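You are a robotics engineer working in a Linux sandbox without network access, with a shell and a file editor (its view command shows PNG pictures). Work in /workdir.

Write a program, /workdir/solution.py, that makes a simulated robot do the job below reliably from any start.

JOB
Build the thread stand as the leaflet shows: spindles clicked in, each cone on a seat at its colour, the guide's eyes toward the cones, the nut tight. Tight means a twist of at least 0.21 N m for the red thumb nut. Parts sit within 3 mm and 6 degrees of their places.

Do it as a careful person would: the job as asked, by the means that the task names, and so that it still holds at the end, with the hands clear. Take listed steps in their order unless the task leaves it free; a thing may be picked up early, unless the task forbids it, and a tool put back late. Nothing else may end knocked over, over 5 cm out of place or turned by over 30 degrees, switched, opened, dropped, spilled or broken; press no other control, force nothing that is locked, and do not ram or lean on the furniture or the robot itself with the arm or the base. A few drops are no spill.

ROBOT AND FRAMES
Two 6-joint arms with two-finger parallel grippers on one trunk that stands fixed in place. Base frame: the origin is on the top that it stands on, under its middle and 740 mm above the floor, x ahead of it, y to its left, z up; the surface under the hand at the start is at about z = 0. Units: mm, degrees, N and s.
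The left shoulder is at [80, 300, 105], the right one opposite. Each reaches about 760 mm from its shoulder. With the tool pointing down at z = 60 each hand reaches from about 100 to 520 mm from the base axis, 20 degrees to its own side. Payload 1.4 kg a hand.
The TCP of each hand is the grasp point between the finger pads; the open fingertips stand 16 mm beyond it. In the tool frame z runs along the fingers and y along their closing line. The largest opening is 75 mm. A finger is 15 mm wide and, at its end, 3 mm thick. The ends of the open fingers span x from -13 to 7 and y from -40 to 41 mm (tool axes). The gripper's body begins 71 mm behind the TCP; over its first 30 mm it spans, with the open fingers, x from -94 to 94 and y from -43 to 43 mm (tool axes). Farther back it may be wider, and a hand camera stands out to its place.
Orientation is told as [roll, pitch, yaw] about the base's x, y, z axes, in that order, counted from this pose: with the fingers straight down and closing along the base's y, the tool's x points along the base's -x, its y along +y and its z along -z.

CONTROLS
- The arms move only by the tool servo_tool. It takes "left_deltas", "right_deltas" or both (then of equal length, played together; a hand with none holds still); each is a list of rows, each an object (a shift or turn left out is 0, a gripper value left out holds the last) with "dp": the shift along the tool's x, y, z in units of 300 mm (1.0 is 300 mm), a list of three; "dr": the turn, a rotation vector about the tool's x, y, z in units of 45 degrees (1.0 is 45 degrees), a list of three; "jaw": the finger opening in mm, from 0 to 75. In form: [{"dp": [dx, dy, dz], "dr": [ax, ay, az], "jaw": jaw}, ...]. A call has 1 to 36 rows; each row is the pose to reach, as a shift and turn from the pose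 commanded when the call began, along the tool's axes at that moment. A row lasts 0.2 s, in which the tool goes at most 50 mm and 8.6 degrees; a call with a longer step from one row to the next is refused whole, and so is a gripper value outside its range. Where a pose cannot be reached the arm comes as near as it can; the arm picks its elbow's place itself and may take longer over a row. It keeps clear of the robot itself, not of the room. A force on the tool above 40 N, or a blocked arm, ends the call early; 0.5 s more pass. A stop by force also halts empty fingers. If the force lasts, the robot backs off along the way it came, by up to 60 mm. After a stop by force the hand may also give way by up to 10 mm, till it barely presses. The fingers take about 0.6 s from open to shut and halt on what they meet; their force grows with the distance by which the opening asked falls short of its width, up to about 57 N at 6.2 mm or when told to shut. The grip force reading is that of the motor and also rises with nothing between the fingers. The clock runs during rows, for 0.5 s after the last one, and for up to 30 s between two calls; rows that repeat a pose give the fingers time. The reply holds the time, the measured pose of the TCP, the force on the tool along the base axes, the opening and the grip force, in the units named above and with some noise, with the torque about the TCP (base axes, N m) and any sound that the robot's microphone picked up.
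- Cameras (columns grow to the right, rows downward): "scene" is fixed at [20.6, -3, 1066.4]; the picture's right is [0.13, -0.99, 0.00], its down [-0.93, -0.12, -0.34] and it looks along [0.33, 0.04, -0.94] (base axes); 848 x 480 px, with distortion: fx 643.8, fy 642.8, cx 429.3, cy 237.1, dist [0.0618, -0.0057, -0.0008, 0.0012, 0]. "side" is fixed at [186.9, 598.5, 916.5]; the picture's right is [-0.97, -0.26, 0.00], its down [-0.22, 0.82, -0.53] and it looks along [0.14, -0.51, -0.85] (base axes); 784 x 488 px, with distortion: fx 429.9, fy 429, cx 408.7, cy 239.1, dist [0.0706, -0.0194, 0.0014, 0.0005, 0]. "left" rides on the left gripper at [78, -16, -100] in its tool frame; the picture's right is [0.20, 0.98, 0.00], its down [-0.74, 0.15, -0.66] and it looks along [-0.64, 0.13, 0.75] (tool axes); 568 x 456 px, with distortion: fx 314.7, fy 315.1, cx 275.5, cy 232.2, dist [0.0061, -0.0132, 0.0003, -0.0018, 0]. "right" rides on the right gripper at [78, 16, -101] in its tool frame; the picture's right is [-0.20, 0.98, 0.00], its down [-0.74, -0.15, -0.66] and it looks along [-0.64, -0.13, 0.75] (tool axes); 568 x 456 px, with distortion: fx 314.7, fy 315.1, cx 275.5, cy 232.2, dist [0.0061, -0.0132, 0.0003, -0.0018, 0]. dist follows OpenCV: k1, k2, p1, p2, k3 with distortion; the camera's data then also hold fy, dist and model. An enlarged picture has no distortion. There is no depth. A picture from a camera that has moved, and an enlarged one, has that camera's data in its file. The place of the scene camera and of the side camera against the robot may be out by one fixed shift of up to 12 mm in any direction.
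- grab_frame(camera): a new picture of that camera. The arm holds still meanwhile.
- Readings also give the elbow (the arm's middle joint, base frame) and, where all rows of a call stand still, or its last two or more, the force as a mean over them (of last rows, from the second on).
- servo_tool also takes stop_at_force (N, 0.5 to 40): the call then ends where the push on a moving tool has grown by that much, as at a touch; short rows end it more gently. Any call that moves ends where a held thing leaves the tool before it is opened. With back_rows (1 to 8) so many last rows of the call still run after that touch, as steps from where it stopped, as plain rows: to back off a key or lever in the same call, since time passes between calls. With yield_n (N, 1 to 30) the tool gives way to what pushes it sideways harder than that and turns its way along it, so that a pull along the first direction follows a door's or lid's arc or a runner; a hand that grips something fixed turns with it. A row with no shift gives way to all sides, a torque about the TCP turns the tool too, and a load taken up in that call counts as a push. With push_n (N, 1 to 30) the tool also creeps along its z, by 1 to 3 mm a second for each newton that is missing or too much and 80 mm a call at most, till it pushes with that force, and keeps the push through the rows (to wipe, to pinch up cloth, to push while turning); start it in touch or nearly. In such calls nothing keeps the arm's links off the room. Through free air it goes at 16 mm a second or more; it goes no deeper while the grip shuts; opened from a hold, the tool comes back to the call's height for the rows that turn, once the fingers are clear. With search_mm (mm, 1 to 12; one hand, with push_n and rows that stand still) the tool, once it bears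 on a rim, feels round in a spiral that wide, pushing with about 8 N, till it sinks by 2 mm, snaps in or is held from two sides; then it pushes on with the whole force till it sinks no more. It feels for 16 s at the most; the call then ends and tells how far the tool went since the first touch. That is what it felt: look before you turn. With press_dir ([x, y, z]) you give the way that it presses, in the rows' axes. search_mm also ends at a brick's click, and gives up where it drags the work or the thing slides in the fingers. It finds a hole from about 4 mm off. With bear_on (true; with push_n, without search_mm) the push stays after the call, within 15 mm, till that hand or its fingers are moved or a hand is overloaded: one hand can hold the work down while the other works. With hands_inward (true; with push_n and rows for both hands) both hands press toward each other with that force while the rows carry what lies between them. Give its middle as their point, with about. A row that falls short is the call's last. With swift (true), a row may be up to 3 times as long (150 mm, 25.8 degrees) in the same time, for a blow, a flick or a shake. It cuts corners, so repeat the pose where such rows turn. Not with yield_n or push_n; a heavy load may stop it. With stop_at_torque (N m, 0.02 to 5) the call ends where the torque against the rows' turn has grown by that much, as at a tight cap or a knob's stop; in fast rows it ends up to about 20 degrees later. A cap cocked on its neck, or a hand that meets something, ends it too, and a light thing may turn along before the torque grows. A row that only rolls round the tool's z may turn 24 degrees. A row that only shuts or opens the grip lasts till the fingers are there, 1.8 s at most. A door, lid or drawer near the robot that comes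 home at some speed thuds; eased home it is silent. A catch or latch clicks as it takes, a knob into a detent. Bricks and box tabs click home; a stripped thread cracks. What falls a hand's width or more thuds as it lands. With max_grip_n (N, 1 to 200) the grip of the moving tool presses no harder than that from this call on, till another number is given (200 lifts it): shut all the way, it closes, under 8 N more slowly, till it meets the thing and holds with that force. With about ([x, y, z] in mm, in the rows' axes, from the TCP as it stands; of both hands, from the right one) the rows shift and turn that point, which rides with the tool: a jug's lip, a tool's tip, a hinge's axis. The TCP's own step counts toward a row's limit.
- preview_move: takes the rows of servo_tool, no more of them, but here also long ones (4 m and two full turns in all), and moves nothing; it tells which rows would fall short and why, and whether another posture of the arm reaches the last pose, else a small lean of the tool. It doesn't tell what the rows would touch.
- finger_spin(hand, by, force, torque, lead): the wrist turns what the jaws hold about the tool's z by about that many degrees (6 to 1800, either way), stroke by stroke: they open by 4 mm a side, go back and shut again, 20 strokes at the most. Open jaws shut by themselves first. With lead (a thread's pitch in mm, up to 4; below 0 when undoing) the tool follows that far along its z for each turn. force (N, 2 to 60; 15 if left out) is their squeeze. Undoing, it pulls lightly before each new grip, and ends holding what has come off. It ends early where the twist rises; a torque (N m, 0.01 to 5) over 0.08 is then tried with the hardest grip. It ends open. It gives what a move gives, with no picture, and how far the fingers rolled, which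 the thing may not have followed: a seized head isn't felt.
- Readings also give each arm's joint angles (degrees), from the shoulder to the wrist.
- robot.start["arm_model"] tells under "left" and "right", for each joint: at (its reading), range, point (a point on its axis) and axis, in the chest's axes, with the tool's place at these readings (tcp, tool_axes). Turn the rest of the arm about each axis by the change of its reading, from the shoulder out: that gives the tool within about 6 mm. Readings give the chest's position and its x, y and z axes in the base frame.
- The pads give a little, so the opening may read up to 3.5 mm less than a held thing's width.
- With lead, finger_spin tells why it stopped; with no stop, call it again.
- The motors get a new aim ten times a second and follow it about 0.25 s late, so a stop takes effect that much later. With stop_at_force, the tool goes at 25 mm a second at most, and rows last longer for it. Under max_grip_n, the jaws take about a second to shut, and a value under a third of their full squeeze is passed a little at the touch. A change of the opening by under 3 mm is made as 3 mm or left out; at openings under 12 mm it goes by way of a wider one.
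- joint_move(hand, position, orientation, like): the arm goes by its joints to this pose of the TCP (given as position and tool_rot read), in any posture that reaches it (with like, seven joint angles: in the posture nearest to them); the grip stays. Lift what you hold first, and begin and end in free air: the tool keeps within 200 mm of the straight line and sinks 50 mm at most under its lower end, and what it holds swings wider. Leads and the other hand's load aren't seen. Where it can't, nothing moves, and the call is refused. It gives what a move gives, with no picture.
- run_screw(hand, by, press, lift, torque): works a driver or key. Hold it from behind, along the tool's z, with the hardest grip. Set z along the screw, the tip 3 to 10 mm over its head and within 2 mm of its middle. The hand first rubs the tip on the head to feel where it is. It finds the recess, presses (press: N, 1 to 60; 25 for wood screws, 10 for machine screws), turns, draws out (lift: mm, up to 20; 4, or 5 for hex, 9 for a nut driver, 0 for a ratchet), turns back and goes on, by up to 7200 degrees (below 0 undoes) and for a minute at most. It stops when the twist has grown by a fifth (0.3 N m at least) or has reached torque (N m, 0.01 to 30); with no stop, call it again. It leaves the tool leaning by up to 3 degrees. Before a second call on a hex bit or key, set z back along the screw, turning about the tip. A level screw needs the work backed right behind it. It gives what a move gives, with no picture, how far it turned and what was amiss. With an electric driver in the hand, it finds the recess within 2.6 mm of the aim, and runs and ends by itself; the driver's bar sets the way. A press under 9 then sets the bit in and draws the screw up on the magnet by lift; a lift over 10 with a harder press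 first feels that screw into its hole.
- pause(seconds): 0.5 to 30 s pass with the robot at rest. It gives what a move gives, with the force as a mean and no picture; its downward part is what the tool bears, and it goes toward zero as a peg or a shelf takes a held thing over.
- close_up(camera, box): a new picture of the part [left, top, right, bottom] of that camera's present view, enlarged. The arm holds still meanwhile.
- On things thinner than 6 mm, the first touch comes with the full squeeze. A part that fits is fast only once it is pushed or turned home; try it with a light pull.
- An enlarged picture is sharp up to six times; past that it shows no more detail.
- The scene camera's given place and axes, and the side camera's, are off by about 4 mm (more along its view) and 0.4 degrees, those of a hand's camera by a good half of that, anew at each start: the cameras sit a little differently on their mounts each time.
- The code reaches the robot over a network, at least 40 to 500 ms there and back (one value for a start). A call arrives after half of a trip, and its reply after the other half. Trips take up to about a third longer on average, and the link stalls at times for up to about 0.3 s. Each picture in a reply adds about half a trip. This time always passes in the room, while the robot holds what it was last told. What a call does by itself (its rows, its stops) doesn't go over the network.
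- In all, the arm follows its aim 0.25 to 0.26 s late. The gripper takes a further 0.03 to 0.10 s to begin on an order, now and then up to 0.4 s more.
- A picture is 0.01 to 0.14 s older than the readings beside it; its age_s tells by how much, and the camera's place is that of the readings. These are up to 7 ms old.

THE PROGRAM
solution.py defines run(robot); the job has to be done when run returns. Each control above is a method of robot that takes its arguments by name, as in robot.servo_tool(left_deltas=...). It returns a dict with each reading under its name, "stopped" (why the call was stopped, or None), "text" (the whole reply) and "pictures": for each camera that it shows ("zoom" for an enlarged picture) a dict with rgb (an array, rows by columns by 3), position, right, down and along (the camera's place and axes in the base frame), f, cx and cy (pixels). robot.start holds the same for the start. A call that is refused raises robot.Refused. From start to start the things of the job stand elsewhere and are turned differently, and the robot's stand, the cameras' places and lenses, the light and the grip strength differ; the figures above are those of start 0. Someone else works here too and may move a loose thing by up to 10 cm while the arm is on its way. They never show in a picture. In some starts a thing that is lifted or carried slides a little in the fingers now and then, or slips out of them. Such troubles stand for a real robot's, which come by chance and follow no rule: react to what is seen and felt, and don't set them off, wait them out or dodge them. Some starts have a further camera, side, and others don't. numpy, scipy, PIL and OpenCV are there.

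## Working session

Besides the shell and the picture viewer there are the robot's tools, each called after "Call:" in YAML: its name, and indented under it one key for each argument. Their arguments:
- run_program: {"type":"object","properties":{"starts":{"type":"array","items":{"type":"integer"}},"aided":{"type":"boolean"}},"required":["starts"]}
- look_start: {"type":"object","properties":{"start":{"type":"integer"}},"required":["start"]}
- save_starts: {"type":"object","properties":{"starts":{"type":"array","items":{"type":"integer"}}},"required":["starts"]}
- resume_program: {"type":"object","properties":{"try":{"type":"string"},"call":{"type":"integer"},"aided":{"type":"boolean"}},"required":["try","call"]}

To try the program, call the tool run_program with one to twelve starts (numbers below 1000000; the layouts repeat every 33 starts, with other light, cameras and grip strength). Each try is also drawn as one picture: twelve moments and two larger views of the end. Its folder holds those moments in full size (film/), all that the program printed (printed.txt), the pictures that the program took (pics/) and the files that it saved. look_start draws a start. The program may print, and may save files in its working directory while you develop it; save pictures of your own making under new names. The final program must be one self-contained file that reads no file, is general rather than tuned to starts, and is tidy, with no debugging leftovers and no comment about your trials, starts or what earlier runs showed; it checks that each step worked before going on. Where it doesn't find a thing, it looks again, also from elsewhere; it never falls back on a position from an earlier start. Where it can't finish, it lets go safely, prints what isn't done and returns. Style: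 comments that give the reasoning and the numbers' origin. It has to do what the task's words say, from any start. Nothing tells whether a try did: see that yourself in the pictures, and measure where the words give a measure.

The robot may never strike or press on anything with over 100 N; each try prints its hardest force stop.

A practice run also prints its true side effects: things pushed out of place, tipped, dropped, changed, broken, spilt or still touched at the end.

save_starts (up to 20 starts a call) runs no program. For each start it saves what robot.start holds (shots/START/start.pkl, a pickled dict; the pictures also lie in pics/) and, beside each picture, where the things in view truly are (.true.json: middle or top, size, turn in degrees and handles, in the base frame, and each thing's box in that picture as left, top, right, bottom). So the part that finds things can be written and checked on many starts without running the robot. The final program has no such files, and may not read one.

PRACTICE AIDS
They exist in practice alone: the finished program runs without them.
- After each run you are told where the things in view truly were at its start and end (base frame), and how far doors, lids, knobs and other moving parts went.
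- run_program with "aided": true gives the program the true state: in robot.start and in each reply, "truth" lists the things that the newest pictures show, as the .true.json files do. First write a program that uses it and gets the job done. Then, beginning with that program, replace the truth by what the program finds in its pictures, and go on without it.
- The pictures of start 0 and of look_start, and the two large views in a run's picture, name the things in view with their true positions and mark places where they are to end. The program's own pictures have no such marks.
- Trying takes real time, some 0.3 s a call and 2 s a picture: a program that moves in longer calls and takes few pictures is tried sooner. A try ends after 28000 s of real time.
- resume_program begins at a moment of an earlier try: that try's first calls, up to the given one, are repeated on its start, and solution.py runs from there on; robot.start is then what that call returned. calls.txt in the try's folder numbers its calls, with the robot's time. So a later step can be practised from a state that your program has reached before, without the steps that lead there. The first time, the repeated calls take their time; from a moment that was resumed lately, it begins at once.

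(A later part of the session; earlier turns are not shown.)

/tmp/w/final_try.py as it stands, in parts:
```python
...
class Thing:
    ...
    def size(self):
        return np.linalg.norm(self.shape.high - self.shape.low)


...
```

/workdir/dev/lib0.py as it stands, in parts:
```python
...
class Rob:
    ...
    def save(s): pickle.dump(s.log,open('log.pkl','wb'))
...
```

```bash
cd /workdir; cat src/88_mending.py src/90_job.py; cat dev/final.py; cat dev/dryall.sh
```

```text
# ----------------------------------------------------------------------------------------------
# Mending: finding again what has been moved or dropped.
# ----------------------------------------------------------------------------------------------
SHOWS = {BASE: "white", SEAT: "grey", NUT: "red", SPINDLE: "thin", MAST: "thin", BAR: "black"}
PLAIN_TOP = Shape([box((-170, 170), (-46, 50), (PLATE_TOP - 1, PLATE_TOP))])


def tint_of(thing):
    return SHOWS.get(thing.shape, thing.name.split()[0])


def tumbles(thing):
    """Poses in which a dropped thing may come to rest, on the table or on the base: upright, or
    leaning on something no higher than a cone. The steps move its ends by about 10 mm."""
    step, round_part = min(1200 / thing.size(), 30), thing.shape not in (BAR, MAST)
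    tilts = (*RESTS[thing.shape][1:], *np.arange(step, 90 if thing.shape is BAR else 181, step))
    rests = [resting(thing.shape, tilt) for tilt in tilts]
    rests = [T for T in rests if apply(T, thing.shape.corners)[:, 2].max() < 110]
    poses = np.vstack([KEYED if round_part else yaws(step), *(yaws(step) @ T for T in rests)])
    return np.vstack([poses, shift(PLATE_TOP * UP) @ poses])


def find_nearby(views, thing, known):
    """A thing may be where it was after all, or have dropped straight down and stayed upright."""
    trials = [(T, (4,)) for T in (thing.T, *thing.haunts)]
    trials += [(level(*thing.T[:2, 3], z, yaw_of(thing.T)), (24, 6)) for z in (0, PLATE_TOP + 1)]
    best, merit = None, 0.58
    for T, reaches in trials:
        match = thing.at(T)
        edges = confirm(views, match, known, reaches)
        note("likely", [match], float(edges))
        if edges > merit and match.support > 0.55 and match.seen > 40:
            best, merit = match, edges + 0.05
    return best


def look_alikes(thing):
    """Colour tells neither which end of a rod is which, nor on which face a square one lies."""
    upended = [shift(0, 0, thing.shape.high[2] * k) @ turn(1, k * np.pi) for k in (0, 1)]
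    return {BAR: bar_rolls(0, 90, -90), SPINDLE: upended, NUT: upended,
            MAST: [T @ roll for T in upended for roll in yaws(45, 90)]}.get(thing.shape, KEYED)


def find_anywhere(cell, views, area, thing, known):
    """The best match for a thing in an area, in any way that it can lie."""
    if thing.shape is BASE:
        return Survey(views, cell.tables, *area).find(thing.name, BASE, "white", yaws(3, 180), known, END_FOR_END)
    # What looks alike is left out. For bright steel, that is all but the base's plain top.
    tint = tint_of(thing)
    for view in views:
        if tint == "thin":
            view.ignore([known[0], *(arm.body()[-1] for arm in cell.arms)])
            view.ignore([Thing("top", PLAIN_TOP, known[0].T)], 0)
        view.ignore([other for other in known[1:] if tint in ("thin", tint_of(other))])
    match = Survey(views, cell.tables, *area).find(thing.name, thing.shape, tint, tumbles(thing), known,
                                                   look_alikes(thing), True)
    return match and examine(cell, match, known)


def examine(cell, match, known):
    """Enlarged pictures from two sides tell whether a match is true, and which way round it lies."""
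    middle, views, points = match.middle(), [], apply(match.T, match.shape.corners[::5])
    arm = min(cell.arms, key=lambda arm: np.linalg.norm(middle - arm.foot[:3, 3]) + 300 * bool(arm.held))
    postures = cell.outlooks(arm, middle, (200, 450), (35, 80))
    sides = unit((arm.frames(postures)[-1] @ arm.lens_mount())[:, :3, 3] - middle)
    for _ in range(2):
        costs = sum(8 * sides @ unit(view.camera.T[:3, 3] - middle) for view in views)
        if cell.go_and_look(arm, postures, points, known, costs):
            views.append(cell.view(arm, middle, match.size() + 30))
    if not views:
        return match
    ways = [match.at(match.T @ variant) for variant in look_alikes(match)]
    for way in ways:
        confirm(views, way, known, (6, 3), True)
    best = max(ways, key=lambda way: way.support)
    note("examined", ways)
    note("best", views, [best])
    return best if best.support > SURE[best.shape] else None


def refind(cell, thing):
    """Looks for a thing round its last place, then all over the table."""
    riders = [other for other in cell.things if other.site] if thing.shape is BASE else []
    known = cell.standing(thing, *riders)
    here, span = thing.middle()[:2], 130 + thing.size() / 2
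    # While it is sought, all the room round its last place stands for it. The base keeps its rank.
    sought = [thing] * (thing.shape is not BASE)
    cell.things = [other for other in cell.things if other not in sought]
    cell.unknown = [Thing("somewhere", Shape([box((-span, span), (-span, span), (0, 105))]), shift(*here, 0))]
    try:
        for area in ((here - span, here + span), TABLE):
            views = look_over(cell, *area, 4 if area is not TABLE else 3)
            found = views and (find_nearby(views, thing, cell.standing(thing))
                               or find_anywhere(cell, views, area, thing, known))
            if found:
                break
        else:
            raise Trouble(f"the {thing.name} is nowhere to be seen")
    finally:
        cell.unknown, cell.things = [], cell.things + sought
    note("REFOUND", views[:4], [found], twist_between(thing.T, found.T)[3:])
    if np.linalg.norm((found.T - thing.T)[:3, 3]) > 6:
        thing.site = None
    if not thing.site:
        thing.T = found.T
    for rider in sorted(riders, key=lambda rider: rider.site.target is not thing):
        rider.T = rider.site.target.T @ rider.site.pose


def back_off(cell, arm):
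    """Gets a hand out of whatever it touches: a loaded one upward, an empty one along its axis."""
    if arm.held:
        if clearance([arm.held.at(arm.held.T[None])], cell.standing() + cell.fixtures)[0] < 20:
            lift(cell, arm, 20)
    elif cell.room(arm, arm.q[None])[0] < 15:
        arm.jaws(min(arm.gape() + GAPE, 75))
        T = arm.tcp()
        arm.glide(T @ shift(0, 0, -free_length(arm, T, -T[:3, 2], 50)), 10)


def disengage(cell):
    """Frees both hands. If both are at work, an empty one leaves; as either may be in the other's
    way, each gets a second turn."""
    for arm in 2 * sorted(cell.arms, key=lambda arm: bool(arm.held)):
        with contextlib.suppress(Trouble):
            back_off(cell, arm)
            if not arm.held and not cell.other(arm).is_parked():
                cell.park(arm)


def mend(cell):
    disengage(cell)
    for thing in cell.things[:]:
        if thing.lost and thing in cell.standing():
            for arm in cell.arms:
                if not arm.held:
                    arm.jaws(75)
            refind(cell, thing)
        thing.lost = False


def persist(cell, step, *arguments):
    """Does a step and mends what goes wrong. Each new attempt is planned a little differently."""
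    for attempt in range(9):
        cell.whim = min(attempt / 2, 2.5)
        try:
            if attempt:
                mend(cell)
            return step(cell, *arguments)
        # A fit to a picture that shows next to nothing may fail in its arithmetic.
        except (Trouble, ValueError, IndexError) as trouble:
            print(f"Trouble: {trouble}.")
            note("TROUBLE", trouble, traceback.format_exc()[-600:])
            last = trouble
    raise Trouble(last)


def put_down(cell, arm):
    """Frees a hand: its part goes to the first free spot that it can reach."""
    for T in itertools.islice(free_spots(cell, arm.held, cell.standing()), 40) if arm.held else ():
        for tilt in RESTS[arm.held.shape]:
            with contextlib.suppress(Trouble):
                set_down(cell, arm, T @ resting(arm.held.shape, tilt))
            if not arm.held:
                return


def stand_down(cell):
    """Puts down what the hands hold, and takes them out of the way."""
    disengage(cell)
    for arm in cell.arms:
        put_down(cell, arm)
    for arm in cell.arms + cell.arms:
        with contextlib.suppress(Trouble):
            cell.park(arm)


# ----------------------------------------------------------------------------------------------
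# The job, in the leaflet's order.
# ----------------------------------------------------------------------------------------------
KIT = {BASE: 1, SPINDLE: 5, SEAT: 5, CONE: 5, MAST: 1, BAR: 1, NUT: 1, LEAFLET: 1}


def get_ready(cell):
    """Calibrates the arms and finds all things. Returns the colours of the five places."""
    cell.things, cell.unknown = [], [canopy(205, True)]
    for arm in cell.arms:
        cell.park(arm)
    fixed = [cell.view(name) for name in cell.fixed]
    cell.tables = table_colours(fixed)
    base = find_base(cell, fixed)
    cell.things, guess, sightings = [base], base.T, {arm: [] for arm in cell.arms}
    # Till the survey, the hands keep above the cones, and higher still while they may be 3 cm off.
    # As long as the mast's place is not known, they keep above its top.
    mast = mast_room(cell, *([view] for view in fixed))
    cell.unknown = [canopy(125 if mast else 205, True), *mast]
    calibrate(cell, base, sightings, guess, 4, (240, 450), (30, 88))
    mast = mast or mast_room(cell, look_over(cell, *WORK_AREA, 2))
    if not mast:
        raise Trouble("the rack is not to be seen")
    cell.unknown = [canopy(105, True), *mast]
    calibrate(cell, base, sightings, guess, 5, (180, 330), (25, 88))
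    views = []
    for _ in range(3):
        views += look_over(cell, *WORK_AREA, 2)
        things = find_all(cell, views)
        missing = collections.Counter(KIT) - collections.Counter(thing.shape for thing in things)
        note("found", len(views), things)
        if not missing:
            cell.things, cell.unknown = things, []
            colours = read_marks(cell, views)
            if colours:
                return colours
    raise Trouble("some parts are not to be seen")


def of_shape(cell, shape):
    return [thing for thing in cell.things if thing.shape is shape]


def leaflet_steps(cell, colours):
    """Each step is a list of places, each with the parts that may go there. The heights follow
    from the parts' sizes: holes and socket end 6.5 mm above the table, a seat rests on a
    spindle's collar, and the 12 mm bar on the mast's shoulder."""
    base, (mast,) = cell.things[0], of_shape(cell, MAST)
    spindle_top = 6.5 + SPINDLE.high[2]
    cones = {thing.name: thing for thing in of_shape(cell, CONE)}
    return {
        "spindles": [(Site(base, shift(*hole, 6.5), PIN), of_shape(cell, SPINDLE)) for hole in HOLES],
        "seats": [(Site(base, shift(*hole, 21), spindle_top - 21), of_shape(cell, SEAT)) for hole in HOLES],
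        "cones": [(Site(base, shift(*hole, 25), spindle_top - 25), [cones[f"{colour} cone"]])
                  for hole, colour in zip(HOLES, colours)],
        "mast": [(Site(base, shift(*SOCKET, 6.5), SOCKET_TOP - 6.5), [mast])],
        "bar": [(Site(mast, shift(0, 0, SHOULDER), MAST_TOP - SHOULDER), of_shape(cell, BAR))],
        "nut": [(Site(mast, shift(0, 0, SHOULDER + 12), MAST_TOP - SHOULDER - 12), of_shape(cell, NUT))],
    }


def stage_nut(cell, steps):
    """A nut that the finished stand would put out of reach is moved while it can be."""
    finished, poses = [], {cell.things[0]: cell.things[0].T}
    for site, parts in itertools.chain(*list(steps.values())[2:]):
        poses[parts[0]] = poses[site.target] @ site.pose
        finished.append(parts[0].at(poses[parts[0]]))
    *finished, goal = finished
    later = finished + [thing for thing in cell.things if thing.shape not in KINDS]
    (site, (nut,)), = steps["nut"]
    cost = plan(cell, nut, goal.T, rise_for(nut, site), later, 1).cost
    if cost > AWKWARD or nut not in cell.standing():
        better, first, spot = plan_relay(cell, nut, goal.T, rise_for(nut, site), later)
        note("PLAN stage nut", cost, better, spot if spot is None else spot[:2, 3])
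        if first.moves and (better < cost + 2 or nut not in cell.standing()):
            set_down(cell, take_up(cell, nut, first.moves), spot)
    if nut not in cell.standing():
        raise Trouble("there is no place to put the nut down")


def fetch(cell, part, site):
    """Gets a part into a grip that suits its site, if need be by way of the table or the other
    hand. Returns the arm that has it."""
    goal, rise = site.target.T @ site.pose, rise_for(part, site)
    meeting.cache_clear()
    best = plan(cell, part, goal, rise)
    if best.cost > AWKWARD:
        cost, first, spot = plan_relay(cell, part, goal, rise)
        note("PLAN relay", part.name, best.cost, cost, [move.arm.name for move in first.moves], spot if spot is None else spot[:2, 3])
        if cost + 2 < best.cost:
            set_down(cell, take_up(cell, part, first.moves), spot)
            best = plan(cell, part, goal, rise)
    if not best.moves:
        raise Trouble(f"no grip takes the {part.name} to its place")
    note("PLAN", part.name, best.cost, [(move.arm.name, move.grip.width, round(np.arccos(-move.grip.pose[2, 2]) / DEG)) for move in best.moves])
    return take_up(cell, part, best.moves)


def next_choice(cell, places):
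    """The part and the place to do next. The places farthest from the robot come first, so that
    the hand need not reach over finished work, and what is hard to take waits till it has room.
    But the spindle beside the mast stays hard to take, so it gets the first choice of holes."""
    mast, = of_shape(cell, MAST)
    options = sorted(((k, part) for k, (_, parts) in enumerate(places) for part in parts if not part.site),
                     key=lambda option: -np.linalg.norm((cell.things[0].T @ places[option[0]][0].pose)[:2, 3]))
    beside = [(k, part) for k, part in options
              if part.shape is SPINDLE and np.linalg.norm((part.T - mast.T)[:2, 3]) < 55]
    for choices in (beside, options) if options[1:] else ():
        best = (AWKWARD, None)
        for k, part in choices[:15]:
            site = places[k][0]
            cost = plan(cell, part, site.target.T @ site.pose, rise_for(part, site), longest=1).cost
            if cost < best[0]:
                best = (cost, (k, part))
            if cost < 3.5:
                break
        if best[1]:
            return best[1]
    return options[0]


def fit_part(cell, part, site):
    if site.target.shape is MAST and not site.target.site:
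        # The mast has come out again and has to go in first.
        for arm in cell.arms:
            put_down(cell, arm)
        return
    if not part.site:
        install(cell, fetch(cell, part, site), site)
        checkpoint(cell, part.name)
    if part.shape is NUT:
        screw_down(cell, part, *of_shape(cell, BAR))


def empty_places(places):
    return [(site, parts) for site, parts in places if not any(part.site is site for part in parts)]


def build(cell, steps, undone):
    """Always goes on with the first step that has an empty place. There are 18 places in all."""
    step = None
    for _ in range(18 + 6):
        undone[:] = [name for name in steps if empty_places(steps[name])]
        if not undone:
            return
        if undone[0] not in (step, "bar", "nut"):
            persist(cell, stage_nut, steps)
        step, cell.whim = undone[0], 0
        places = empty_places(steps[step])
        k, part = next_choice(cell, places)
        persist(cell, fit_part, part, places[k][0])
    raise Trouble("parts keep coming off")


def run(robot):
    cell, undone = Cell(robot), ["spindles", "seats", "cones", "mast", "bar", "nut"]
    try:
        persist(cell, rise_from_start)
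        build(cell, leaflet_steps(cell, persist(cell, get_ready)), undone)
        print("The thread stand is built.")
    except (Trouble, ValueError, IndexError) as trouble:
        print(f"Giving up, as {trouble}. Not done: {', '.join(undone)}.")
    finally:
        stand_down(cell)
"""Builds the final solution.py: the sources without the development notes."""
import ast, glob, re, sys, collections
src = ''.join(open(f).read() for f in sorted(glob.glob('/workdir/src/*.py')))
drop = set()
for node in ast.walk(ast.parse(src)):
    if isinstance(node, ast.Expr) and isinstance(node.value, ast.Call) and getattr(node.value.func, 'id', '') in ('note', 'checkpoint'):
        drop |= set(range(node.lineno, node.end_lineno + 1))
        calls = {getattr(c.func, 'id', getattr(c.func, 'attr', '')) for c in ast.walk(node.value) if isinstance(c, ast.Call)}
        odd = calls - {'note', 'checkpoint', 'float', 'twist_between', 'inv', 'apply', 'reading', 'gape', 'offset', 'tcp', 'round', 'arccos', 'len', 'sorted', 'values', 'array', 'tolist', 'heading', 'tool', 'joints_for', 'format_exc'}
        if odd: print('calls inside a note', node.lineno, odd)
out = ''.join(l for i, l in enumerate(src.splitlines(True), 1) if i not in drop)
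tree = ast.parse(out)
open(sys.argv[1] if sys.argv[1:] else '/workdir/solution.py', 'w').write(out)
# lint
words = collections.Counter(re.findall(r'[A-Za-z_]\w*', '\n'.join(l.split('#')[0] for l in out.splitlines())))
loads = collections.Counter(n.id for n in ast.walk(tree) if isinstance(n, ast.Name) and isinstance(n.ctx, ast.Load))
attrs = collections.Counter(n.attr for n in ast.walk(tree) if isinstance(n, ast.Attribute) and isinstance(n.ctx, ast.Load))
for n in tree.body:
    names = [n.name] if isinstance(n, (ast.FunctionDef, ast.ClassDef)) else [a.asname or a.name for a in n.names] if isinstance(n, (ast.Import, ast.ImportFrom)) else [t.id for t in ast.walk(n) if isinstance(t, ast.Name) and isinstance(t.ctx, ast.Store)]
    for name in names:
        if not loads[name] and name != 'run': print('unused global', name)
    if isinstance(n, ast.ClassDef):
        for m in n.body:
            if isinstance(m, ast.FunctionDef) and not attrs[m.name] and not m.name.startswith('__'): print('unused method', n.name, m.name)
for n in ast.walk(tree):
    if isinstance(n, ast.Attribute) and isinstance(n.ctx, ast.Store) and not attrs[n.attr]: print('attribute never read', n.attr, n.lineno)
    if isinstance(n, ast.FunctionDef):
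        st = {x.id for x in ast.walk(n) if isinstance(x, ast.Name) and isinstance(x.ctx, ast.Store)} | {a.arg for a in n.args.args}
        ld = {x.id for x in ast.walk(n) if isinstance(x, ast.Name) and isinstance(x.ctx, ast.Load)}
        if st - ld - {'_', 'self'}: print('unused local', n.name, st - ld - {'_', 'self'})
import builtins
defined = set(dir(builtins)) | {x.id for x in ast.walk(tree) if isinstance(x, ast.Name) and isinstance(x.ctx, ast.Store)} | {x.name for x in ast.walk(tree) if isinstance(x, (ast.FunctionDef, ast.ClassDef, ast.ExceptHandler))} | {x.arg for x in ast.walk(tree) if isinstance(x, ast.arg)} | {a.asname or a.name for x in ast.walk(tree) if isinstance(x, (ast.Import, ast.ImportFrom)) for a in x.names}
print('undefined', set(loads) - defined)
for i, l in enumerate(out.splitlines(), 1):
    if len(l) > 120: print('long', i, len(l), l.strip()[:70])
print(len(out.splitlines()), 'lines')
#!/bin/bash
# dryall.sh starts...
cd /workdir; python3 dev/build.py dev/xlib.py dev/x11.py; cd /tmp/w
printf '%s\n' "$@" | xargs -P2 -I{} sh -c 'mkdir -p d{}; cd d{}; OMP_NUM_THREADS=1 python3 /workdir/dev/tf.py {} "exec(open(\"/workdir/dev/fakepatch.py\").read())" > dry.txt 2>&1'
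for n in "$@"; do echo "$n: $(grep -E '^\[[0-9]+\] (PLAN|strokes)' d$n/dry.txt | sed -E "s/^\[[0-9]+\] PLAN //; s/(teal|pink|yellow|purple|black) cone/c/; s/spindle/sp/; s/seat/se/; s/\('(.)[a-z]*', [0-9]+, ([0-9]+)\)/\1\2/g; s/([0-9]\.[0-9])[0-9]/\1/g; s/[][]//g; s/^[0-9]+ (strokes .)[a-z]* ([0-9.]+) ([0-9.]+).*/\1 \2 \3/" | tr '\n' '|') $(grep -E '^(Trouble|fitted|Giving|calls|[A-Za-z]*Error)' d$n/dry.txt | cut -c1-90 | uniq | tr '\n' ' ')"; done
```

```bash
cd /workdir; grep -nE "work|TROUBLE|enter|lined|PLAN|shut|lifted" runs/046_start75/notes.txt | cut -c1-260 | head -60
```

```text
82:[100] PLAN mast 1.87 [('right', 14, 40)]
86:[111] shut 13.50 49.6 rot[0.08 0.07 0.02] mm[-0.3   0.01 -0.48]
87:[112] lifted 13.50 [-4.   5.  -4.6]
88:[114] work <mast [ 389.3 -173.1   52.4] lean 4.6 yaw -98.5 sup 0.94/49> <base [ 357.9 -167.8    0.2] lean 0.0 yaw -98.8 sup 1.00/15> rot[0.63 3.45 0.15] mm[-3.38  0.78  1.92] rot[ 0.   -0.01 -0.02] mm[ 0.38 -0.49  0.14] ov_003.jpg
89:[122] lined up rot[-0.23 -0.08  0.02] mm[-0.45 -0.2  -1.47]
90:[123] work <mast [ 397.2 -174.1   42.8] lean 0.3 yaw -98.8 sup 0.88/46> <base [ 356.9 -167.8   -0.1] lean 0.0 yaw -98.8 sup 1.00/3> rot[ 0.02 -0.13 -0.02] mm[0.16 0.05 0.01] rot[ 0.01  0.   -0.05] mm[-0.67 -0.43 -0.16] ov_004.jpg
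91:[131] lined up rot[-0.05  0.02  0.22] mm[ 0.17  0.38 -0.4 ]
92:[132] enter [3.62 0.77 1.07] [0.5 2.3 6.1]
93:[133] enter [2.89 0.75 0.92] [2.4 1.5 3.6]
94:[134] enter [3.  0.2 1.1] [-1.9 -1.8  1.4]
95:[136] work <mast [ 392.6 -174.5   47.8] lean 1.5 yaw -99.8 sup 0.92/48> <base [ 357.5 -167.3    0.1] lean 0.0 yaw -98.7 sup 0.92/12> rot[ 0.36  0.88 -0.01] mm[-1.05  0.47  0.6 ] rot[-0.01  0.    0.02] mm[-0.1   0.01 -0.03] ov_005.jpg
96:[146] lined up rot[-0.11  0.06  0.07] mm[-0.12 -0.84 -0.78]
97:[147] work <mast [ 397.  -174.3   43.3] lean 0.2 yaw -98.7 sup 0.92/48> <base [ 357.4 -168.4    0.2] lean 0.0 yaw -98.8 sup 1.00/3> rot[-0.03 -0.07  0.01] mm[ 0.08 -0.02  0.01] rot[ 0.01 -0.01 -0.03] mm[-0.11 -1.04  0.11] ov_006.jpg
98:[147] lined up rot[-0.16  0.    0.13] mm[-0.02  0.24 -0.92]
99:[148] enter [2.06 0.97 1.28] [1.9 1.5 4.4]
100:[149] enter [1.49 0.66 1.08] [-0.6  1.   3.7]
101:[150] enter [1.77 0.66 1.17] [-2.3 -2.1  1.1]
102:[152] work <mast [ 392.5 -174.6   48.8] lean 1.9 yaw -99.6 sup 0.88/45> <base [ 357.  -168.5    0.1] lean 0.0 yaw -98.8 sup 1.00/12> rot[0.38 1.5  0.1 ] mm[-1.81  0.48  2.69] rot[ 0.   -0.   -0.03] mm[-0.6  -1.13 -0.04] ov_007.jpg
103:[154] lined up rot[ 0.04 -0.21  0.08] mm[0.1  0.48 1.27]
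104:[155] work <mast [ 396.3 -175.1   45.3] lean 0.2 yaw -98.8 sup 0.90/45> <base [ 357.4 -167.8    0.1] lean 0.0 yaw -98.8 sup 1.00/2> rot[ 0.02 -0.01 -0.04] mm[-0.11  0.02 -0.  ] rot[ 0.01 -0.   -0.02] mm[-0.19 -0.49  0.  ] ov_008.jpg
105:[155] lined up rot[ 0.06 -0.21  0.04] mm[-0.42 -0.15  1.23]
106:[156] enter [5.96 1.26 4.27] [-0.5  0.9  7.4]
107:[157] enter [5.25 1.55 4.3 ] [-0.9 -0.5  1.6]
108:[158] enter [5.19 1.27 4.21] [-2.4 -1.9  0.1]
109:[160] work <mast [ 392.9 -174.    49.2] lean 2.7 yaw -99.8 sup 0.92/45> <base [ 356.9 -167.2   -0.1] lean 0.0 yaw -98.8 sup 1.00/7> rot[ 0.59  2.47 -0.01] mm[-3.12  0.79 -0.21] rot[ 0.01  0.01 -0.02] mm[-0.63  0.1  -0.23] ov_009.jpg
110:[167] lined up rot[-0.11 -0.3   0.21] mm[ 0.15 -0.08  0.21]
111:[168] work <mast [ 397.6 -173.1   44.1] lean 0.4 yaw -98.6 sup 0.78/38> <base [ 357.6 -167.3    0.1] lean 0.0 yaw -98.8 sup 0.00/0> rot[-0.03 -0.03 -0.  ] mm[ 0.04 -0.05  0.01] rot[0. 0. 0.] mm[0. 0. 0.] ov_010.jpg
112:[169] work <mast [ 390.2 -171.3   46.9] lean 6.7 yaw -98.7 sup 0.65/30> <base [ 357.5 -167.3    0.1] lean 0.0 yaw -98.8 sup 1.00/11> rot[ 1.61  6.82 -0.06] mm[-7.36  1.79  2.78] rot[ 0.  0. -0.] mm[-0.09  0.01 -0.04] ov_011.jpg
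113:[178] lined up rot[ 0.17 -0.46  0.01] mm[1.48 0.6  1.26]
114:[179] enter [ 5.57  3.66 -1.37] [ 1.  -0.1  1.5]
115:[180] enter [ 5.88  2.88 -3.66] [2.7 2.5 1. ]
116:[181] enter [ 6.07  1.23 -5.85] [ 1.2 -2.9 -0.6]
117:[183] work <mast [ 407.  -171.    43.6] lean 3.9 yaw -99.6 sup 0.72/34> <base [ 357.6 -167.3    0.1] lean 0.0 yaw -98.8 sup 0.00/0> rot[-0.67 -3.06  0.04] mm[ 4.76 -1.16  2.32] rot[-0. -0.  0.] mm[0. 0. 0.] ov_012.jpg
118:[184] work <mast [ 398.9 -169.1   52.4] lean 1.9 yaw -99.8 sup 0.58/25> <base [ 356.7 -167.2   -0.3] lean 0.0 yaw -98.8 sup 1.00/4> rot[ 0.51  2.11 -0.08] mm[-3.34  0.66 11.14] rot[ 0.03  0.01 -0.06] mm[-0.84  0.13 -0.4 ] ov_013.jpg
119:[194] lined up rot[ 0.38 -0.93 -0.14] mm[4.09 1.59 2.69]
120:[195] work <mast [ 399.6 -171.2   46.4] lean 1.0 yaw -99.0 sup 0.70/30> <base [ 357.6 -167.3    0.1] lean 0.0 yaw -98.8 sup 0.00/0> rot[-0.02 -0.03  0.01] mm[ 0.03 -0.11 -0.  ] rot[ 0. -0.  0.] mm[0. 0. 0.] ov_014.jpg
121:[196] work <mast [ 398.7 -171.5   61.5] lean 0.5 yaw -99.0 sup 0.47/25> <base [ 356.7 -168.1   -0.2] lean 0.0 yaw -98.8 sup 0.67/6> rot[-0.33  0.43 -0.07] mm[-0.87 -0.38 15.14] rot[ 0.    0.01 -0.02] mm[-0.89 -0.75 -0.34] ov_015.jpg
122:[205] lined up rot[ 1.04 -1.67 -0.15] mm[7.32 3.95 5.28]
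123:[206] enter [9.58 6.37 3.91] [3.2 0.4 2.3]
124:[207] TROUBLE the mast does not go in Traceback (most recent call last):
136:[208] lifted 13.50 [ 0.7  0.  -3.6]
137:[208] PLAN mast 2.31 [('right', 15, 58)]
138:[210] work <mast [ 406.5 -173.2   47.4] lean 4.3 yaw -98.9 sup 0.71/42> <base [ 357.3 -168.4    0.1] lean 0.0 yaw -98.7 sup 1.00/8> rot[-0.3  -3.45  0.04] mm[ 6.39 -0.9  -9.65] rot[-0.03 -0.    0.03] mm[-0.22 -1.08  0.  ] ov_016.jpg
139:[220] lined up rot[ 0.94 -1.82 -0.15] mm[8.3  4.02 5.36]
140:[221] work <mast [ 403.8 -170.1   48.5] lean 1.6 yaw -98.9 sup 0.65/35> <base [ 356.1 -167.8   -0.7] lean 0.0 yaw -98.8 sup 1.00/3> rot[0.21 0.67 0.03] mm[-1.4   0.38 -0.93] rot[ 0.01  0.01 -0.03] mm[-1.49 -0.43 -0.77] ov_017.jpg
141:[230] lined up rot[ 1.01 -1.73 -0.2 ] mm[8.16 4.05 5.33]
142:[231] enter [10.16  4.84  3.09] [ 2.5 -0.5  2.4]
143:[233] work <mast [ 402.7 -166.7   48. ] lean 1.9 yaw -98.3 sup 0.74/40> <base [ 356.7 -167.6   -0.3] lean 0.0 yaw -98.8 sup 0.75/6> rot[0.51 2.18 0.15] mm[-1.6   0.44  0.29] rot[ 0.01  0.01 -0.03] mm[-0.88 -0.3  -0.4 ] ov_018.jpg
144:[243] lined up rot[ 0.87 -1.26 -0.1 ] mm[5.53 3.28 3.52]
145:[244] work <mast [ 402.9 -170.7   48. ] lean 2.0 yaw -98.8 sup 0.73/43> <base [ 356.3 -167.7   -0.6] lean 0.0 yaw -98.8 sup 1.00/3> rot[-0.13 -0.57  0.05] mm[ 1.11 -0.28  0.76] rot[ 0.01  0.02 -0.03] mm[-1.27 -0.37 -0.73] ov_019.jpg
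146:[253] lined up rot[ 0.94 -1.7  -0.11] mm[7.24 3.89 5.59]
147:[254] enter [9.35 4.65 3.79] [ 1.6 -0.6  1.5]
148:[256] work <mast [ 403.5 -168.2   46.7] lean 2.4 yaw -98.5 sup 0.73/38> <base [ 356.6 -167.7   -0.3] lean 0.0 yaw -98.8 sup 0.75/6> rot[0.57 2.78 0.13] mm[ 0.78 -0.1  -2.43] rot[ 0.01  0.01 -0.03] mm[-0.93 -0.35 -0.44] ov_020.jpg
149:[266] lined up rot[ 0.81 -1.51 -0.3 ] mm[6.28 2.55 4.9 ]
150:[267] work <mast [ 402.  -172.1   48.3] lean 1.6 yaw -99.0 sup 0.67/33> <base [ 356.4 -168.4   -0.4] lean 0.0 yaw -98.8 sup 1.00/2> rot[0.06 0.16 0.04] mm[-0.33  0.1  -0.29] rot[ 0.02  0.01 -0.05] mm[-1.15 -1.07 -0.51] ov_021.jpg
151:[276] lined up rot[ 0.87 -1.41 -0.13] mm[6.04 3.65 4.76]
152:[277] enter [8.4  5.66 4.31] [ 2.1 -0.1  2.4]
153:[279] work <mast [ 402.8 -168.5   48.2] lean 1.7 yaw -98.6 sup 0.61/31> <base [ 356.3 -168.7   -0.4] lean 0.0 yaw -98.8 sup 1.00/3> rot[ 0.35  1.7  -0.04] mm[ 0.83 -0.17 -1.27] rot[ 0.02  0.01 -0.06] mm[-1.28 -1.38 -0.49] ov_022.jpg
154:[289] lined up rot[ 0.74 -1.16 -0.15] mm[5.03 2.57 4.15]
155:[290] work <mast [ 401.6 -171.9   47.6] lean 1.4 yaw -99.0 sup 0.70/33> <base [ 356.5 -167.2   -0.8] lean 0.0 yaw -98.8 sup 1.00/1> rot[ 0.06  0.05 -0.  ] mm[-0.14  0.02 -0.14] rot[ 0.01  0.02 -0.01] mm[-1.08  0.17 -0.86] ov_023.jpg
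```

```bash
cd /workdir; sed -n 1,140p src/65_planning.py
```

```text
# ----------------------------------------------------------------------------------------------
# Planning. A grip is the tool's pose in the part's frame, and a stance is an arm with a grip at
# one place. Costs weigh strain, closeness and risk: about 2 is easy.
# ----------------------------------------------------------------------------------------------
Kind = collections.namedtuple("Kind", "grips turns force")
Move = collections.namedtuple("Move", "arm grip meeting")
Plan = collections.namedtuple("Plan", "cost moves")
NO_PLAN = Plan(np.inf, [])
GAPE = 17  # the fingers open this much wider than the part
AWKWARD = 9  # above this cost it is worth changing the grip on the way


class Grip:
    """A grip's cost, pose and width. roll is how the part will move as the fingers shut, and
    fallen tells a grip that is meant for a part that has fallen over."""

    def __init__(self, cost, pose, width, roll=KEYED[0], fallen=False):
        self.cost, self.pose, self.width, self.roll, self.fallen = cost, pose, width, roll, fallen

    def turned(self, spin):
        return Grip(self.cost, spin @ self.pose, self.width, self.roll)


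def upright_grip(height, tilt, pad=0.0):
    """The part's axis passes between the pads at this height, pad mm beyond the TCP."""
    return shift(0, 0, height) @ tool_turn(0, tilt * DEG) @ shift(0, 0, -pad)


def tip_grip(tilt, height=0.0):
    """For low parts: the fingertips' lowest corner stays at least 2 mm above the underside."""
    return upright_grip(max(height, 2 + 6 * np.cos(tilt * DEG) + 6.5 * abs(np.sin(tilt * DEG))), tilt, 9)


def resting(shape, tilt):
    """The shape's pose on the table when it is tipped by so many degrees about its y axis."""
    T = turn(1, tilt * DEG)
    return shift(-UP * apply(T, shape.corners)[:, 2].min()) @ T


# How each part can come to rest on the table, as tilts that follow from its outline.
RESTS = {BASE: (0,), SEAT: (0, 122), NUT: (0, 180, 90), CONE: (0, 94.2), SPINDLE: (92.8,), MAST: (90,), BAR: (0,)}


def fallen_grips(shape, heights, width):
    """Grips from above, at heights along the axis of a part that has fallen over."""
    rests = [resting(shape, tilt) for tilt in RESTS[shape] if tilt]
    return [Grip(1 + abs(t - 10) / 25, inv(rest) @ shift(x, 0, 0) @ flip @ tip_grip(t, z), width, fallen=True)
            for rest in rests for x, _, z in apply(rest, np.outer(heights, UP))
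            for t in (10, 30, -15, -32) for flip in END_FOR_END]


def bar_grips(places, sides, width, depth, leans=(0,)):
    """At places between the eyes, from the sides at these angles. At the end of its reach a hand
    may lean across the bar; shutting then rolls the bar up onto an edge."""
    grips = []
    for t, x, side, flip, lean in itertools.product((10, 25, -15, 35, 41), places, sides, END_FOR_END, leans):
        frame = shift(x, 0, 5.8) @ turn(0, side * DEG)
        roll = shift(UP * (width + GAPE) / 2 * abs(np.sin(lean * DEG))) @ turn(0, lean * DEG)
        grips.append(Grip(abs(t - 10) / 30 + abs(x) / 60 + abs(lean) / 5,
                          frame @ flip @ shift(0, 0, -depth / 2) @ tip_grip(t), width, frame @ roll @ inv(frame)))
    return grips


# The wrist cannot point the tool straight down above z = 180, so tall work needs a tilt. At 10
# degrees the wrist lies over the TCP, which suits a hard push; at 45 the camera would meet the bar.
# A low grip on a spindle leaves its top to the other hand. The mast is taken as low as the
# gripper's body allows, so that the camera sees its foot. Cones and seats are hollow, so they get
# a light grip.
KINDS = {
    SPINDLE: Kind([Grip(abs(t - 10) / 15, upright_grip(78, t), 10) for t in (10, 20, 0, 30, 40, 50, 60)]
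                  + [Grip(5, upright_grip(38, t), 10) for t in (35, 50, 65)]
                  + fallen_grips(SPINDLE, (35, 65, 85), 10), ROUND, 60),
    SEAT: Kind([Grip(abs(t - 10) / 25, upright_grip(20, t, 6), 25) for t in (10, 20, 0, 30, 40, -15, -30, 55, -42)]
               + fallen_grips(SEAT, (2,), 54), ROUND, 25),
    CONE: Kind([Grip(abs(t - 25) / 30, upright_grip(72, t, 4), 40) for t in (25, 15, 35, 45, 0, 55, -15, -30)]
               + fallen_grips(CONE, (30,), 45) + fallen_grips(CONE, (66,), 41), ROUND, 18),
    MAST: Kind([Grip(abs(t - 20) / 20, upright_grip(max(MAST_TOP - 67 / np.cos(t * DEG), 100), t, 5), 14)
                for t in (20, 10, 30, 40, 0, 50, 60)] + fallen_grips(MAST, (55, 105), 14), SQUARE, 60),
    BAR: Kind(bar_grips((-20, 20), (0, 180), 20, 12, (0, -10, 10, -15, 15))
              + bar_grips((-108, -34, 34, 108), (90, -90), 12, 20), KEYED, 60),
    NUT: Kind([Grip(abs(t - 20) / 40, shift(0, 0, 2) @ tip_grip(t), 30) for t in (26, 32, 38, 43, 10, 0, -15, -30)]
              + fallen_grips(NUT, (10,), 30), ROUND, 40),
}
# Grips far from the bar's middle bear more twist, so they are kept for the third attempt on. They
# reach a bar that lies close beside its rest, which is 40 mm shorter at each end.
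OUTER_GRIPS = (bar_grips((-128, -108, -50, 50, 108, 128), (0, 180), 20, 12, (0, -10, 10, -15, 15))
               + bar_grips((-128, -108, -34, 34, 108, 128), (90, -90), 12, 20, (-10, 10)))


def strain(arm, q, least=3):
    """A straight wrist is the most exact, and postures near a limit leave no room to correct."""
    slack = arm.slack(q).min(-1)
    return np.where(slack > least, ((q[..., 4] / 0.7) ** 2 + (q[..., 5] / 1.8) ** 2).mean(-1)
                    + np.maximum(10 - slack, 0) / 7, np.inf)


def stance(cell, arm, width, tools, rise, around, press=0):
    """Of several tool poses, the one that is best to come to, to press down from with so many N,
    and to rise from by so many mm: its cost and its index."""
    q = arm.joints_for(np.stack([tools @ shift(0, 0, -40), tools @ shift(0, 0, -20), tools,
                                 shift(UP * rise / 2) @ tools, shift(UP * rise) @ tools], 1))
    lowest = apply(tools, hand_shape(width + GAPE).corners)[..., 2].min(1)
    # A grip that has been made is a little off the planned one, so it gets some grace.
    grace = 2 * bool(arm.held)
    costs = np.where(lowest > 0.5 - grace, strain(arm, q, 3 - grace), np.inf)
    costs += cell.random.uniform(0, cell.whim, len(tools))
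    best = (np.inf, None)
    for k in np.argsort(costs):
        if costs[k] >= best[0]:
            break
        gaps = [*cell.room(arm, q[k, :3], width + GAPE, around), *cell.room(arm, q[k, 3:], width, around)]
        if press:
            gaps += list(arm.own_room(arm.bear(tools[k], tools[k, :3, 3], -press * UP)[None], width))
        cost = costs[k] + (max(15 - min(gaps), 0) / 6) ** 2
        if min(gaps) > 2.5 - cell.whim and cost < best[0]:
            best = (cost, k)
    return best


def stances(cell, part, T, rise, around, choices=None, taking=False):
    """For each arm and grip that can have the part at T: the cost, and how the grip is turned
    about the part's axis. Choices are pairs of an arm and a grip."""
    kind, found = KINDS[part.shape], {}
    if choices is None:
        fallen = lean_of(T) > 45 * DEG and part.shape is not BAR
        choices = itertools.product(cell.arms, [grip for grip in kind.grips if grip.fallen == fallen])
    for arm, grip in choices:
        tools = T @ kind.turns @ (grip.roll @ grip.pose if taking else grip.pose)
        cost, k = stance(cell, arm, grip.width, tools, rise, around, 30 * (part.shape is SPINDLE and not taking))
        if cost < np.inf:
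            found[arm, grip] = (cost + grip.cost / 2, kind.turns[k])
    return found


def present_grip(arm):
    """The grip as it truly is. It costs more with each attempt that has failed."""
    return Grip(4 * arm.cell.whim, inv(arm.in_hand), round(arm.hold) + 1)
```

```bash
cd /workdir; python3 -c "
from PIL import Image
ims=[Image.open(f'runs/046_start75/ov_{n:03d}.jpg') for n in (3,4,5)]
print([i.size for i in ims])
W=sum(i.size[0] for i in ims);H=max(i.size[1] for i in ims)
o=Image.new('RGB',(W,H));x=0
for i in ims:o.paste(i,(x,0));x+=i.size[0]
o.thumbnail((1700,800));o.save('/tmp/w/v.png')
"; sed -n 100,233p src/50_cell.py; grep -n "mast" runs/034_start75/notes.txt | cut -c1-250 | tail -12
```

```text
[(570, 453), (570, 453), (570, 453)]
    def room(self, arm, postures, opening=None, around=None):
        """For each posture, the arm's clearance. Unless the obstacles are given, all count, and
        so does what the arm carries."""
        opening = arm.gape() if opening is None else opening
        hand, camera, bracket, wrist, forearm, upper_arm = arm.body(postures, opening)[:6]
        movers = [hand, camera, bracket]
        if around is None:
            other = self.other(arm)
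            around = self.standing() + self.unknown + other.body() + [other.held] * bool(other.held)
            movers += [arm.held.at(hand.T @ arm.in_hand)] if arm.held else []
        # The upper arm begins too low to keep out of all unknown room.
        known, around = [thing for thing in around if thing not in self.unknown], around + self.fixtures
        # The outer links swing and are only roughly known, so they keep 10 mm more.
        return np.min([arm.own_room(postures, opening), clearance(movers, around), clearance([upper_arm], known),
                       clearance([wrist, forearm], around) - 10, clearance([camera], self.fixtures) - 10], 0)

    def raised(self, arm, q, rise):
        """The posture with the hand so much higher; it tips outward where the wrist runs out."""
        T = arm.frames(q)[-1]
        inward = unit((arm.foot[:3, 3] - T[:3, 3]) * (1, 1, 0))
        for pull in (0, 30, 60, 100, 150):
            high = arm.joints_for(shift(UP * rise + inward * pull) @ T)
            beyond = arm.true_angles(high) - high
            if np.isfinite(beyond).all():
                return np.clip(high, LOW + np.maximum(3 * DEG, DEG - beyond), HIGH - np.maximum(3 * DEG, DEG + beyond))
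        return q

    def rows_through(self, arm, corners):
        """Postures along straight lines in joint space, paced to 40 mm and 7 degrees a row."""
        fine = np.vstack([np.linspace(a, b, 30) for a, b in zip(corners, corners[1:])])
        poses = links(arm.foot, fine)[-1]
        steps = twist_between(poses[:-1], poses[1:])
        rows = np.maximum.reduce([np.linalg.norm(steps[:, 3:], axis=1) / 40,
                                  np.linalg.norm(steps[:, :3], axis=1) / (7 * DEG),
                                  np.abs(np.diff(fine, axis=0)).max(1) / (9 * DEG)])
        done = np.r_[0, np.cumsum(rows + 1e-9)]
        # Three rows to speed up and three to slow down.
        speeds = np.minimum(1, np.minimum(*(np.arange(1, int(done[-1]) + 5)[::k] for k in (1, -1))) / 4)
        marks = np.cumsum(speeds) / speeds.sum() * done[-1]
        return np.stack([np.interp(marks, done, joint) for joint in fine.T], 1)

    def detours(self, arm, goal):
        """Lists of postures on the way to a goal: none, then both ends raised more and more, then
        with a posture in between that is drawn by lot."""
        heights = [arm.frames(q)[-1][2, 3] for q in (arm.q, goal)]
        yield []
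        for height in (140, 200, 260, 320, 400):
            yield [self.raised(arm, q, max(height - z, 25)) for q, z in zip((arm.q, goal), heights)]
        vias = self.random.normal((arm.q + goal) / 2, 0.6, (400, 6))
        vias = vias[(arm.slack(vias) > 5) & (links(arm.foot, vias)[-1][:, 2, 3] > 200)]
        for k, via in enumerate(itertools.islice(self.free(arm, vias), 30)):
            rise = (0, 60, 120)[k % 3]
            yield [self.raised(arm, arm.q, rise), via, self.raised(arm, goal, rise)] if rise else [via]

    def route(self, arm, goal, opening=None, tries=36, least=17):
        """Rows to a posture that keep 25 mm from all things, less only near the two ends. Failing
        that, the widest way will do down to so many mm, and a narrow one is taken at half speed."""
        if arm.slack(goal) < 0:
            return None
        best = (-np.inf, None)
        for tried, detour in enumerate(itertools.islice(self.detours(arm, goal), tries)):
            rows = self.rows_through(arm, [arm.q, *detour, goal])
            path = np.vstack([arm.q, rows])
            checked = np.vstack([path[0], np.stack([(path[1:] + path[:-1]) / 2, path[1:]], 1).reshape(-1, 6)])
            gaps = self.room(arm, checked, opening)
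            places = links(arm.foot, checked)[-1][:, :3, 3]
            ends = [gaps[k] - 3 + 0.2 * np.linalg.norm(places - places[k], axis=1) for k in (0, -1)]
            width = 25 + (gaps - np.minimum(np.minimum(*ends), 25)).min()
            if width > best[0]:
                best = (width, rows if width > 17 else checked[1:])
            if best[0] >= (25 if tried < 5 else 20):
                break
        return best[1] if best[0] > least else None

    def travel(self, arm, goal, opening=None):
        rows = self.route(arm, goal, opening, least=12 - 2 * self.whim)
        if rows is None:
            raise Trouble(f"no free way for the {arm.name} arm")
        arm.follow(rows, opening)

    def park(self, arm):
        if not arm.is_parked():
            self.travel(arm, arm.parked())

    # Looking.
    def outlooks(self, arm, target, distance, elevation, bearing=(-180, 180), count=20000):
        """Postures in which the hand's camera has the target in the half of its picture that
        the fingers leave free. The ranges tell where the camera may be, seen from the target."""
        far = self.random.uniform(*distance, count)
        up, around, roll, pitch, pan = (self.random.uniform(*span, count) * DEG for span in
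                                        (elevation, bearing, (-180, 180), (-27, -12), (-20, 20)))
        T = shift(target) @ turn(2, around) @ turn(1, -up - np.pi / 2)
        T[:, :3, 3] -= T[:, :3, 2] * far[:, None]
        postures = arm.joints_for(T @ turn(2, roll) @ turn(1, pan) @ turn(0, pitch) @ inv(arm.lens_mount()))
        postures = postures[(joint_room(postures) > 6) & (np.abs(postures[:, 0]) < 100 * DEG)]
        # Near its own foot the arm would refuse to go on, and its first joint would swing wildly.
        frames = links(arm.foot, postures)
        outside = np.min([np.linalg.norm(T[:, :2, 3] - arm.foot[:2, 3], axis=1) - least for T, least in
                          ((frames[-1], 150), (frames[-1] @ arm.mount, 150), (frames[3], 120))], 0) > 0
        return postures[outside & (arm.slack(postures) > 6)]

    def sight(self, arm, q, points, things, farthest=np.inf):
        """Which of the points the arm's camera would see from this posture."""
        hand, _, _, *arm_links = arm.body(q)
        T, lens = hand.T @ arm.lens_mount(), self.lenses[arm.name]
        local = apply(inv(T), points)
        seen = lens.holds(lens.project(local), 10) & (local[:, 2] > 0) & (np.linalg.norm(local, axis=1) < farthest)
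        seen[seen] = ~hidden(points[seen], T[:3, 3], [hand, *arm_links, *self.other(arm).body(), *things])
        return seen

    def go_and_look(self, arm, postures, points, things, costs=0.0, needed=0.85):
        """Goes to the nearest of the postures that is free and shows the points."""
        costs = costs + np.linalg.norm((postures - arm.q) * (1, 1, 1, 0.7, 0.7, 0.5), axis=1)
        ranked = []
        for q in itertools.islice(self.free(arm, postures[np.argsort(costs)]), 120):
            share = self.sight(arm, q, points, things).mean()
            if share > 0.3:
                ranked.append((-min(share, needed), len(ranked), q))
            if sum(entry[0] == -needed for entry in ranked) == 3:
                break
        for _, _, q in sorted(ranked)[:6]:
            rows = self.route(arm, q, tries=6)
            if rows is not None:
                arm.follow(rows)
                return True
        return False

    def free(self, arm, postures):
        """Those of the postures, in their order, that keep 20 mm from everything."""
        for first in range(0, len(postures), 40):
            batch = postures[first:first + 40]
            # A camera has no need to dip among the cones.
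            above = clearance(arm.body(batch)[:2], [canopy(105)])
            yield from batch[np.minimum(self.room(arm, batch) - 10, above) > 20]
401:[565] work <mast [ 402.2 -167.8   42. ] lean 0.3 yaw -98.4 sup 0.98/80> <base [ 364.4 -160.8    0. ] lean 0.1 yaw -98.0 sup 0.96/67> rot[ 0.19 -0.12 -0.25] mm[ 0.26  0.29 -0.59] rot[ 0.01 -0.07 -0.18] mm[-0.67  0.47 -0.06] ov_076.jpg
407:[580] work <mast [ 399.5 -166.9   42.2] lean 1.4 yaw -96.0 sup 0.94/84> <base [ 364.7 -160.2   -0.2] lean 0.1 yaw -97.9 sup 0.97/76> rot[0.01 0.08 0.34] mm[ 0.13  0.03 -0.23] rot[ 0.04 -0.04 -0.12] mm[-0.33  1.04 -0.33] ov_077.jpg
409:[586] work <mast [ 404.1 -165.7   40.9] lean 0.2 yaw -97.8 sup 0.92/79> <base [ 364.4 -160.9    0.7] lean 0.1 yaw -97.9 sup 0.94/61> rot[ 0.04  0.01 -0.02] mm[-0.18  0.08 -2.01] rot[-0.02 -0.06 -0.1 ] mm[-0.7   0.32  0.58] ov_078.jpg
415:[602] measure <mast [ 403.9 -166.8    6.2] lean 0.8 yaw -98.6 sup 0.58/76> <base [ 364.2 -161.1   -0.2] lean 0.0 yaw -97.7 sup 1.00/15> rot[ 0.61  0.58 -0.91] mm[ 0.02 -0.32 -0.02] ov_079.jpg
416:[604] STATE mast clock 1416
485:[672] work <bar [ 403.7 -167.1  200.7] lean 2.9 yaw -98.1 sup 0.95/241> <mast [ 405.1 -166.7    7. ] lean 0.2 yaw -97.6 sup 0.88/160> rot[0.35 0.95 0.17] mm[ 1.66 -0.7  -0.64] rot[-0.16 -0.17  0.2 ] mm[ 0.39 -0.07  0.45] ov_087.jpg
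487:[683] work <bar [ 405.  -165.9  198.3] lean 0.8 yaw -97.5 sup 0.93/161> <mast [ 405.4 -166.6    6.8] lean 0.1 yaw -97.8 sup 0.92/87> rot[ 0.14 -0.28  0.02] mm[-0.02 -0.32 -0.32] rot[-0.09 -0.08 -0.02] mm[0.76 0.03 0.19] ov_088.jpg
490:[691] work <bar [ 404.6 -166.   176.8] lean 2.2 yaw -98.0 sup 0.92/188> <mast [ 403.7 -166.6    7.8] lean 0.2 yaw -97.6 sup 0.74/102> rot[ 0.    0.05 -0.06] mm[-0.22  0.24 -0.06] rot[-0.15 -0.11  0.23] mm[-0.99  0.09  1.2 ] ov_089.jpg
492:[702] work <bar [ 403.7 -166.   180.2] lean 1.1 yaw -97.5 sup 0.92/152> <mast [ 404.6 -166.9    6.9] lean 0.3 yaw -97.8 sup 0.92/68> rot[-0.   -0.25  0.09] mm[ 0.29  0.11 -0.01] rot[-0.21 -0.19  0.07] mm[-0.09 -0.21  0.3 ] ov_090.jpg
496:[716] measure <bar [ 404.3 -166.2  172.1] lean 0.1 yaw -97.6 sup 0.74/117> <mast [ 405.7 -166.4    5.7] lean 0.3 yaw -98.0 sup 0.92/45> rot[-0.09  0.29  0.4 ] mm[-0.56  0.08  1.43] ov_091.jpg
504:[733] work <nut [ 404.4 -166.8  206.3] lean 0.6 yaw -22.7 sup 0.64/76> <mast [ 404.9 -166.8    6. ] lean 0.1 yaw -97.6 sup 0.76/102> rot[-0.19  0.32 -0.04] mm[-0.34 -0.17  0.83] rot[-0.01 -0.08  0.23] mm[ 0.21 -0.17 -0.57] ov_094.jpg
506:[736] work <nut [ 404.2 -167.2  201.6] lean 0.1 yaw -22.7 sup 0.75/88> <mast [ 404.5 -167.2    4.9] lean 0.1 yaw -97.8 sup 0.89/42> rot[ 0.12 -0.01 -0.02] mm[-0.28 -0.31  0.19] rot[-0.01 -0.05  0.01] mm[-0.17 -0.55 -1.69] ov_095.jpg
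```

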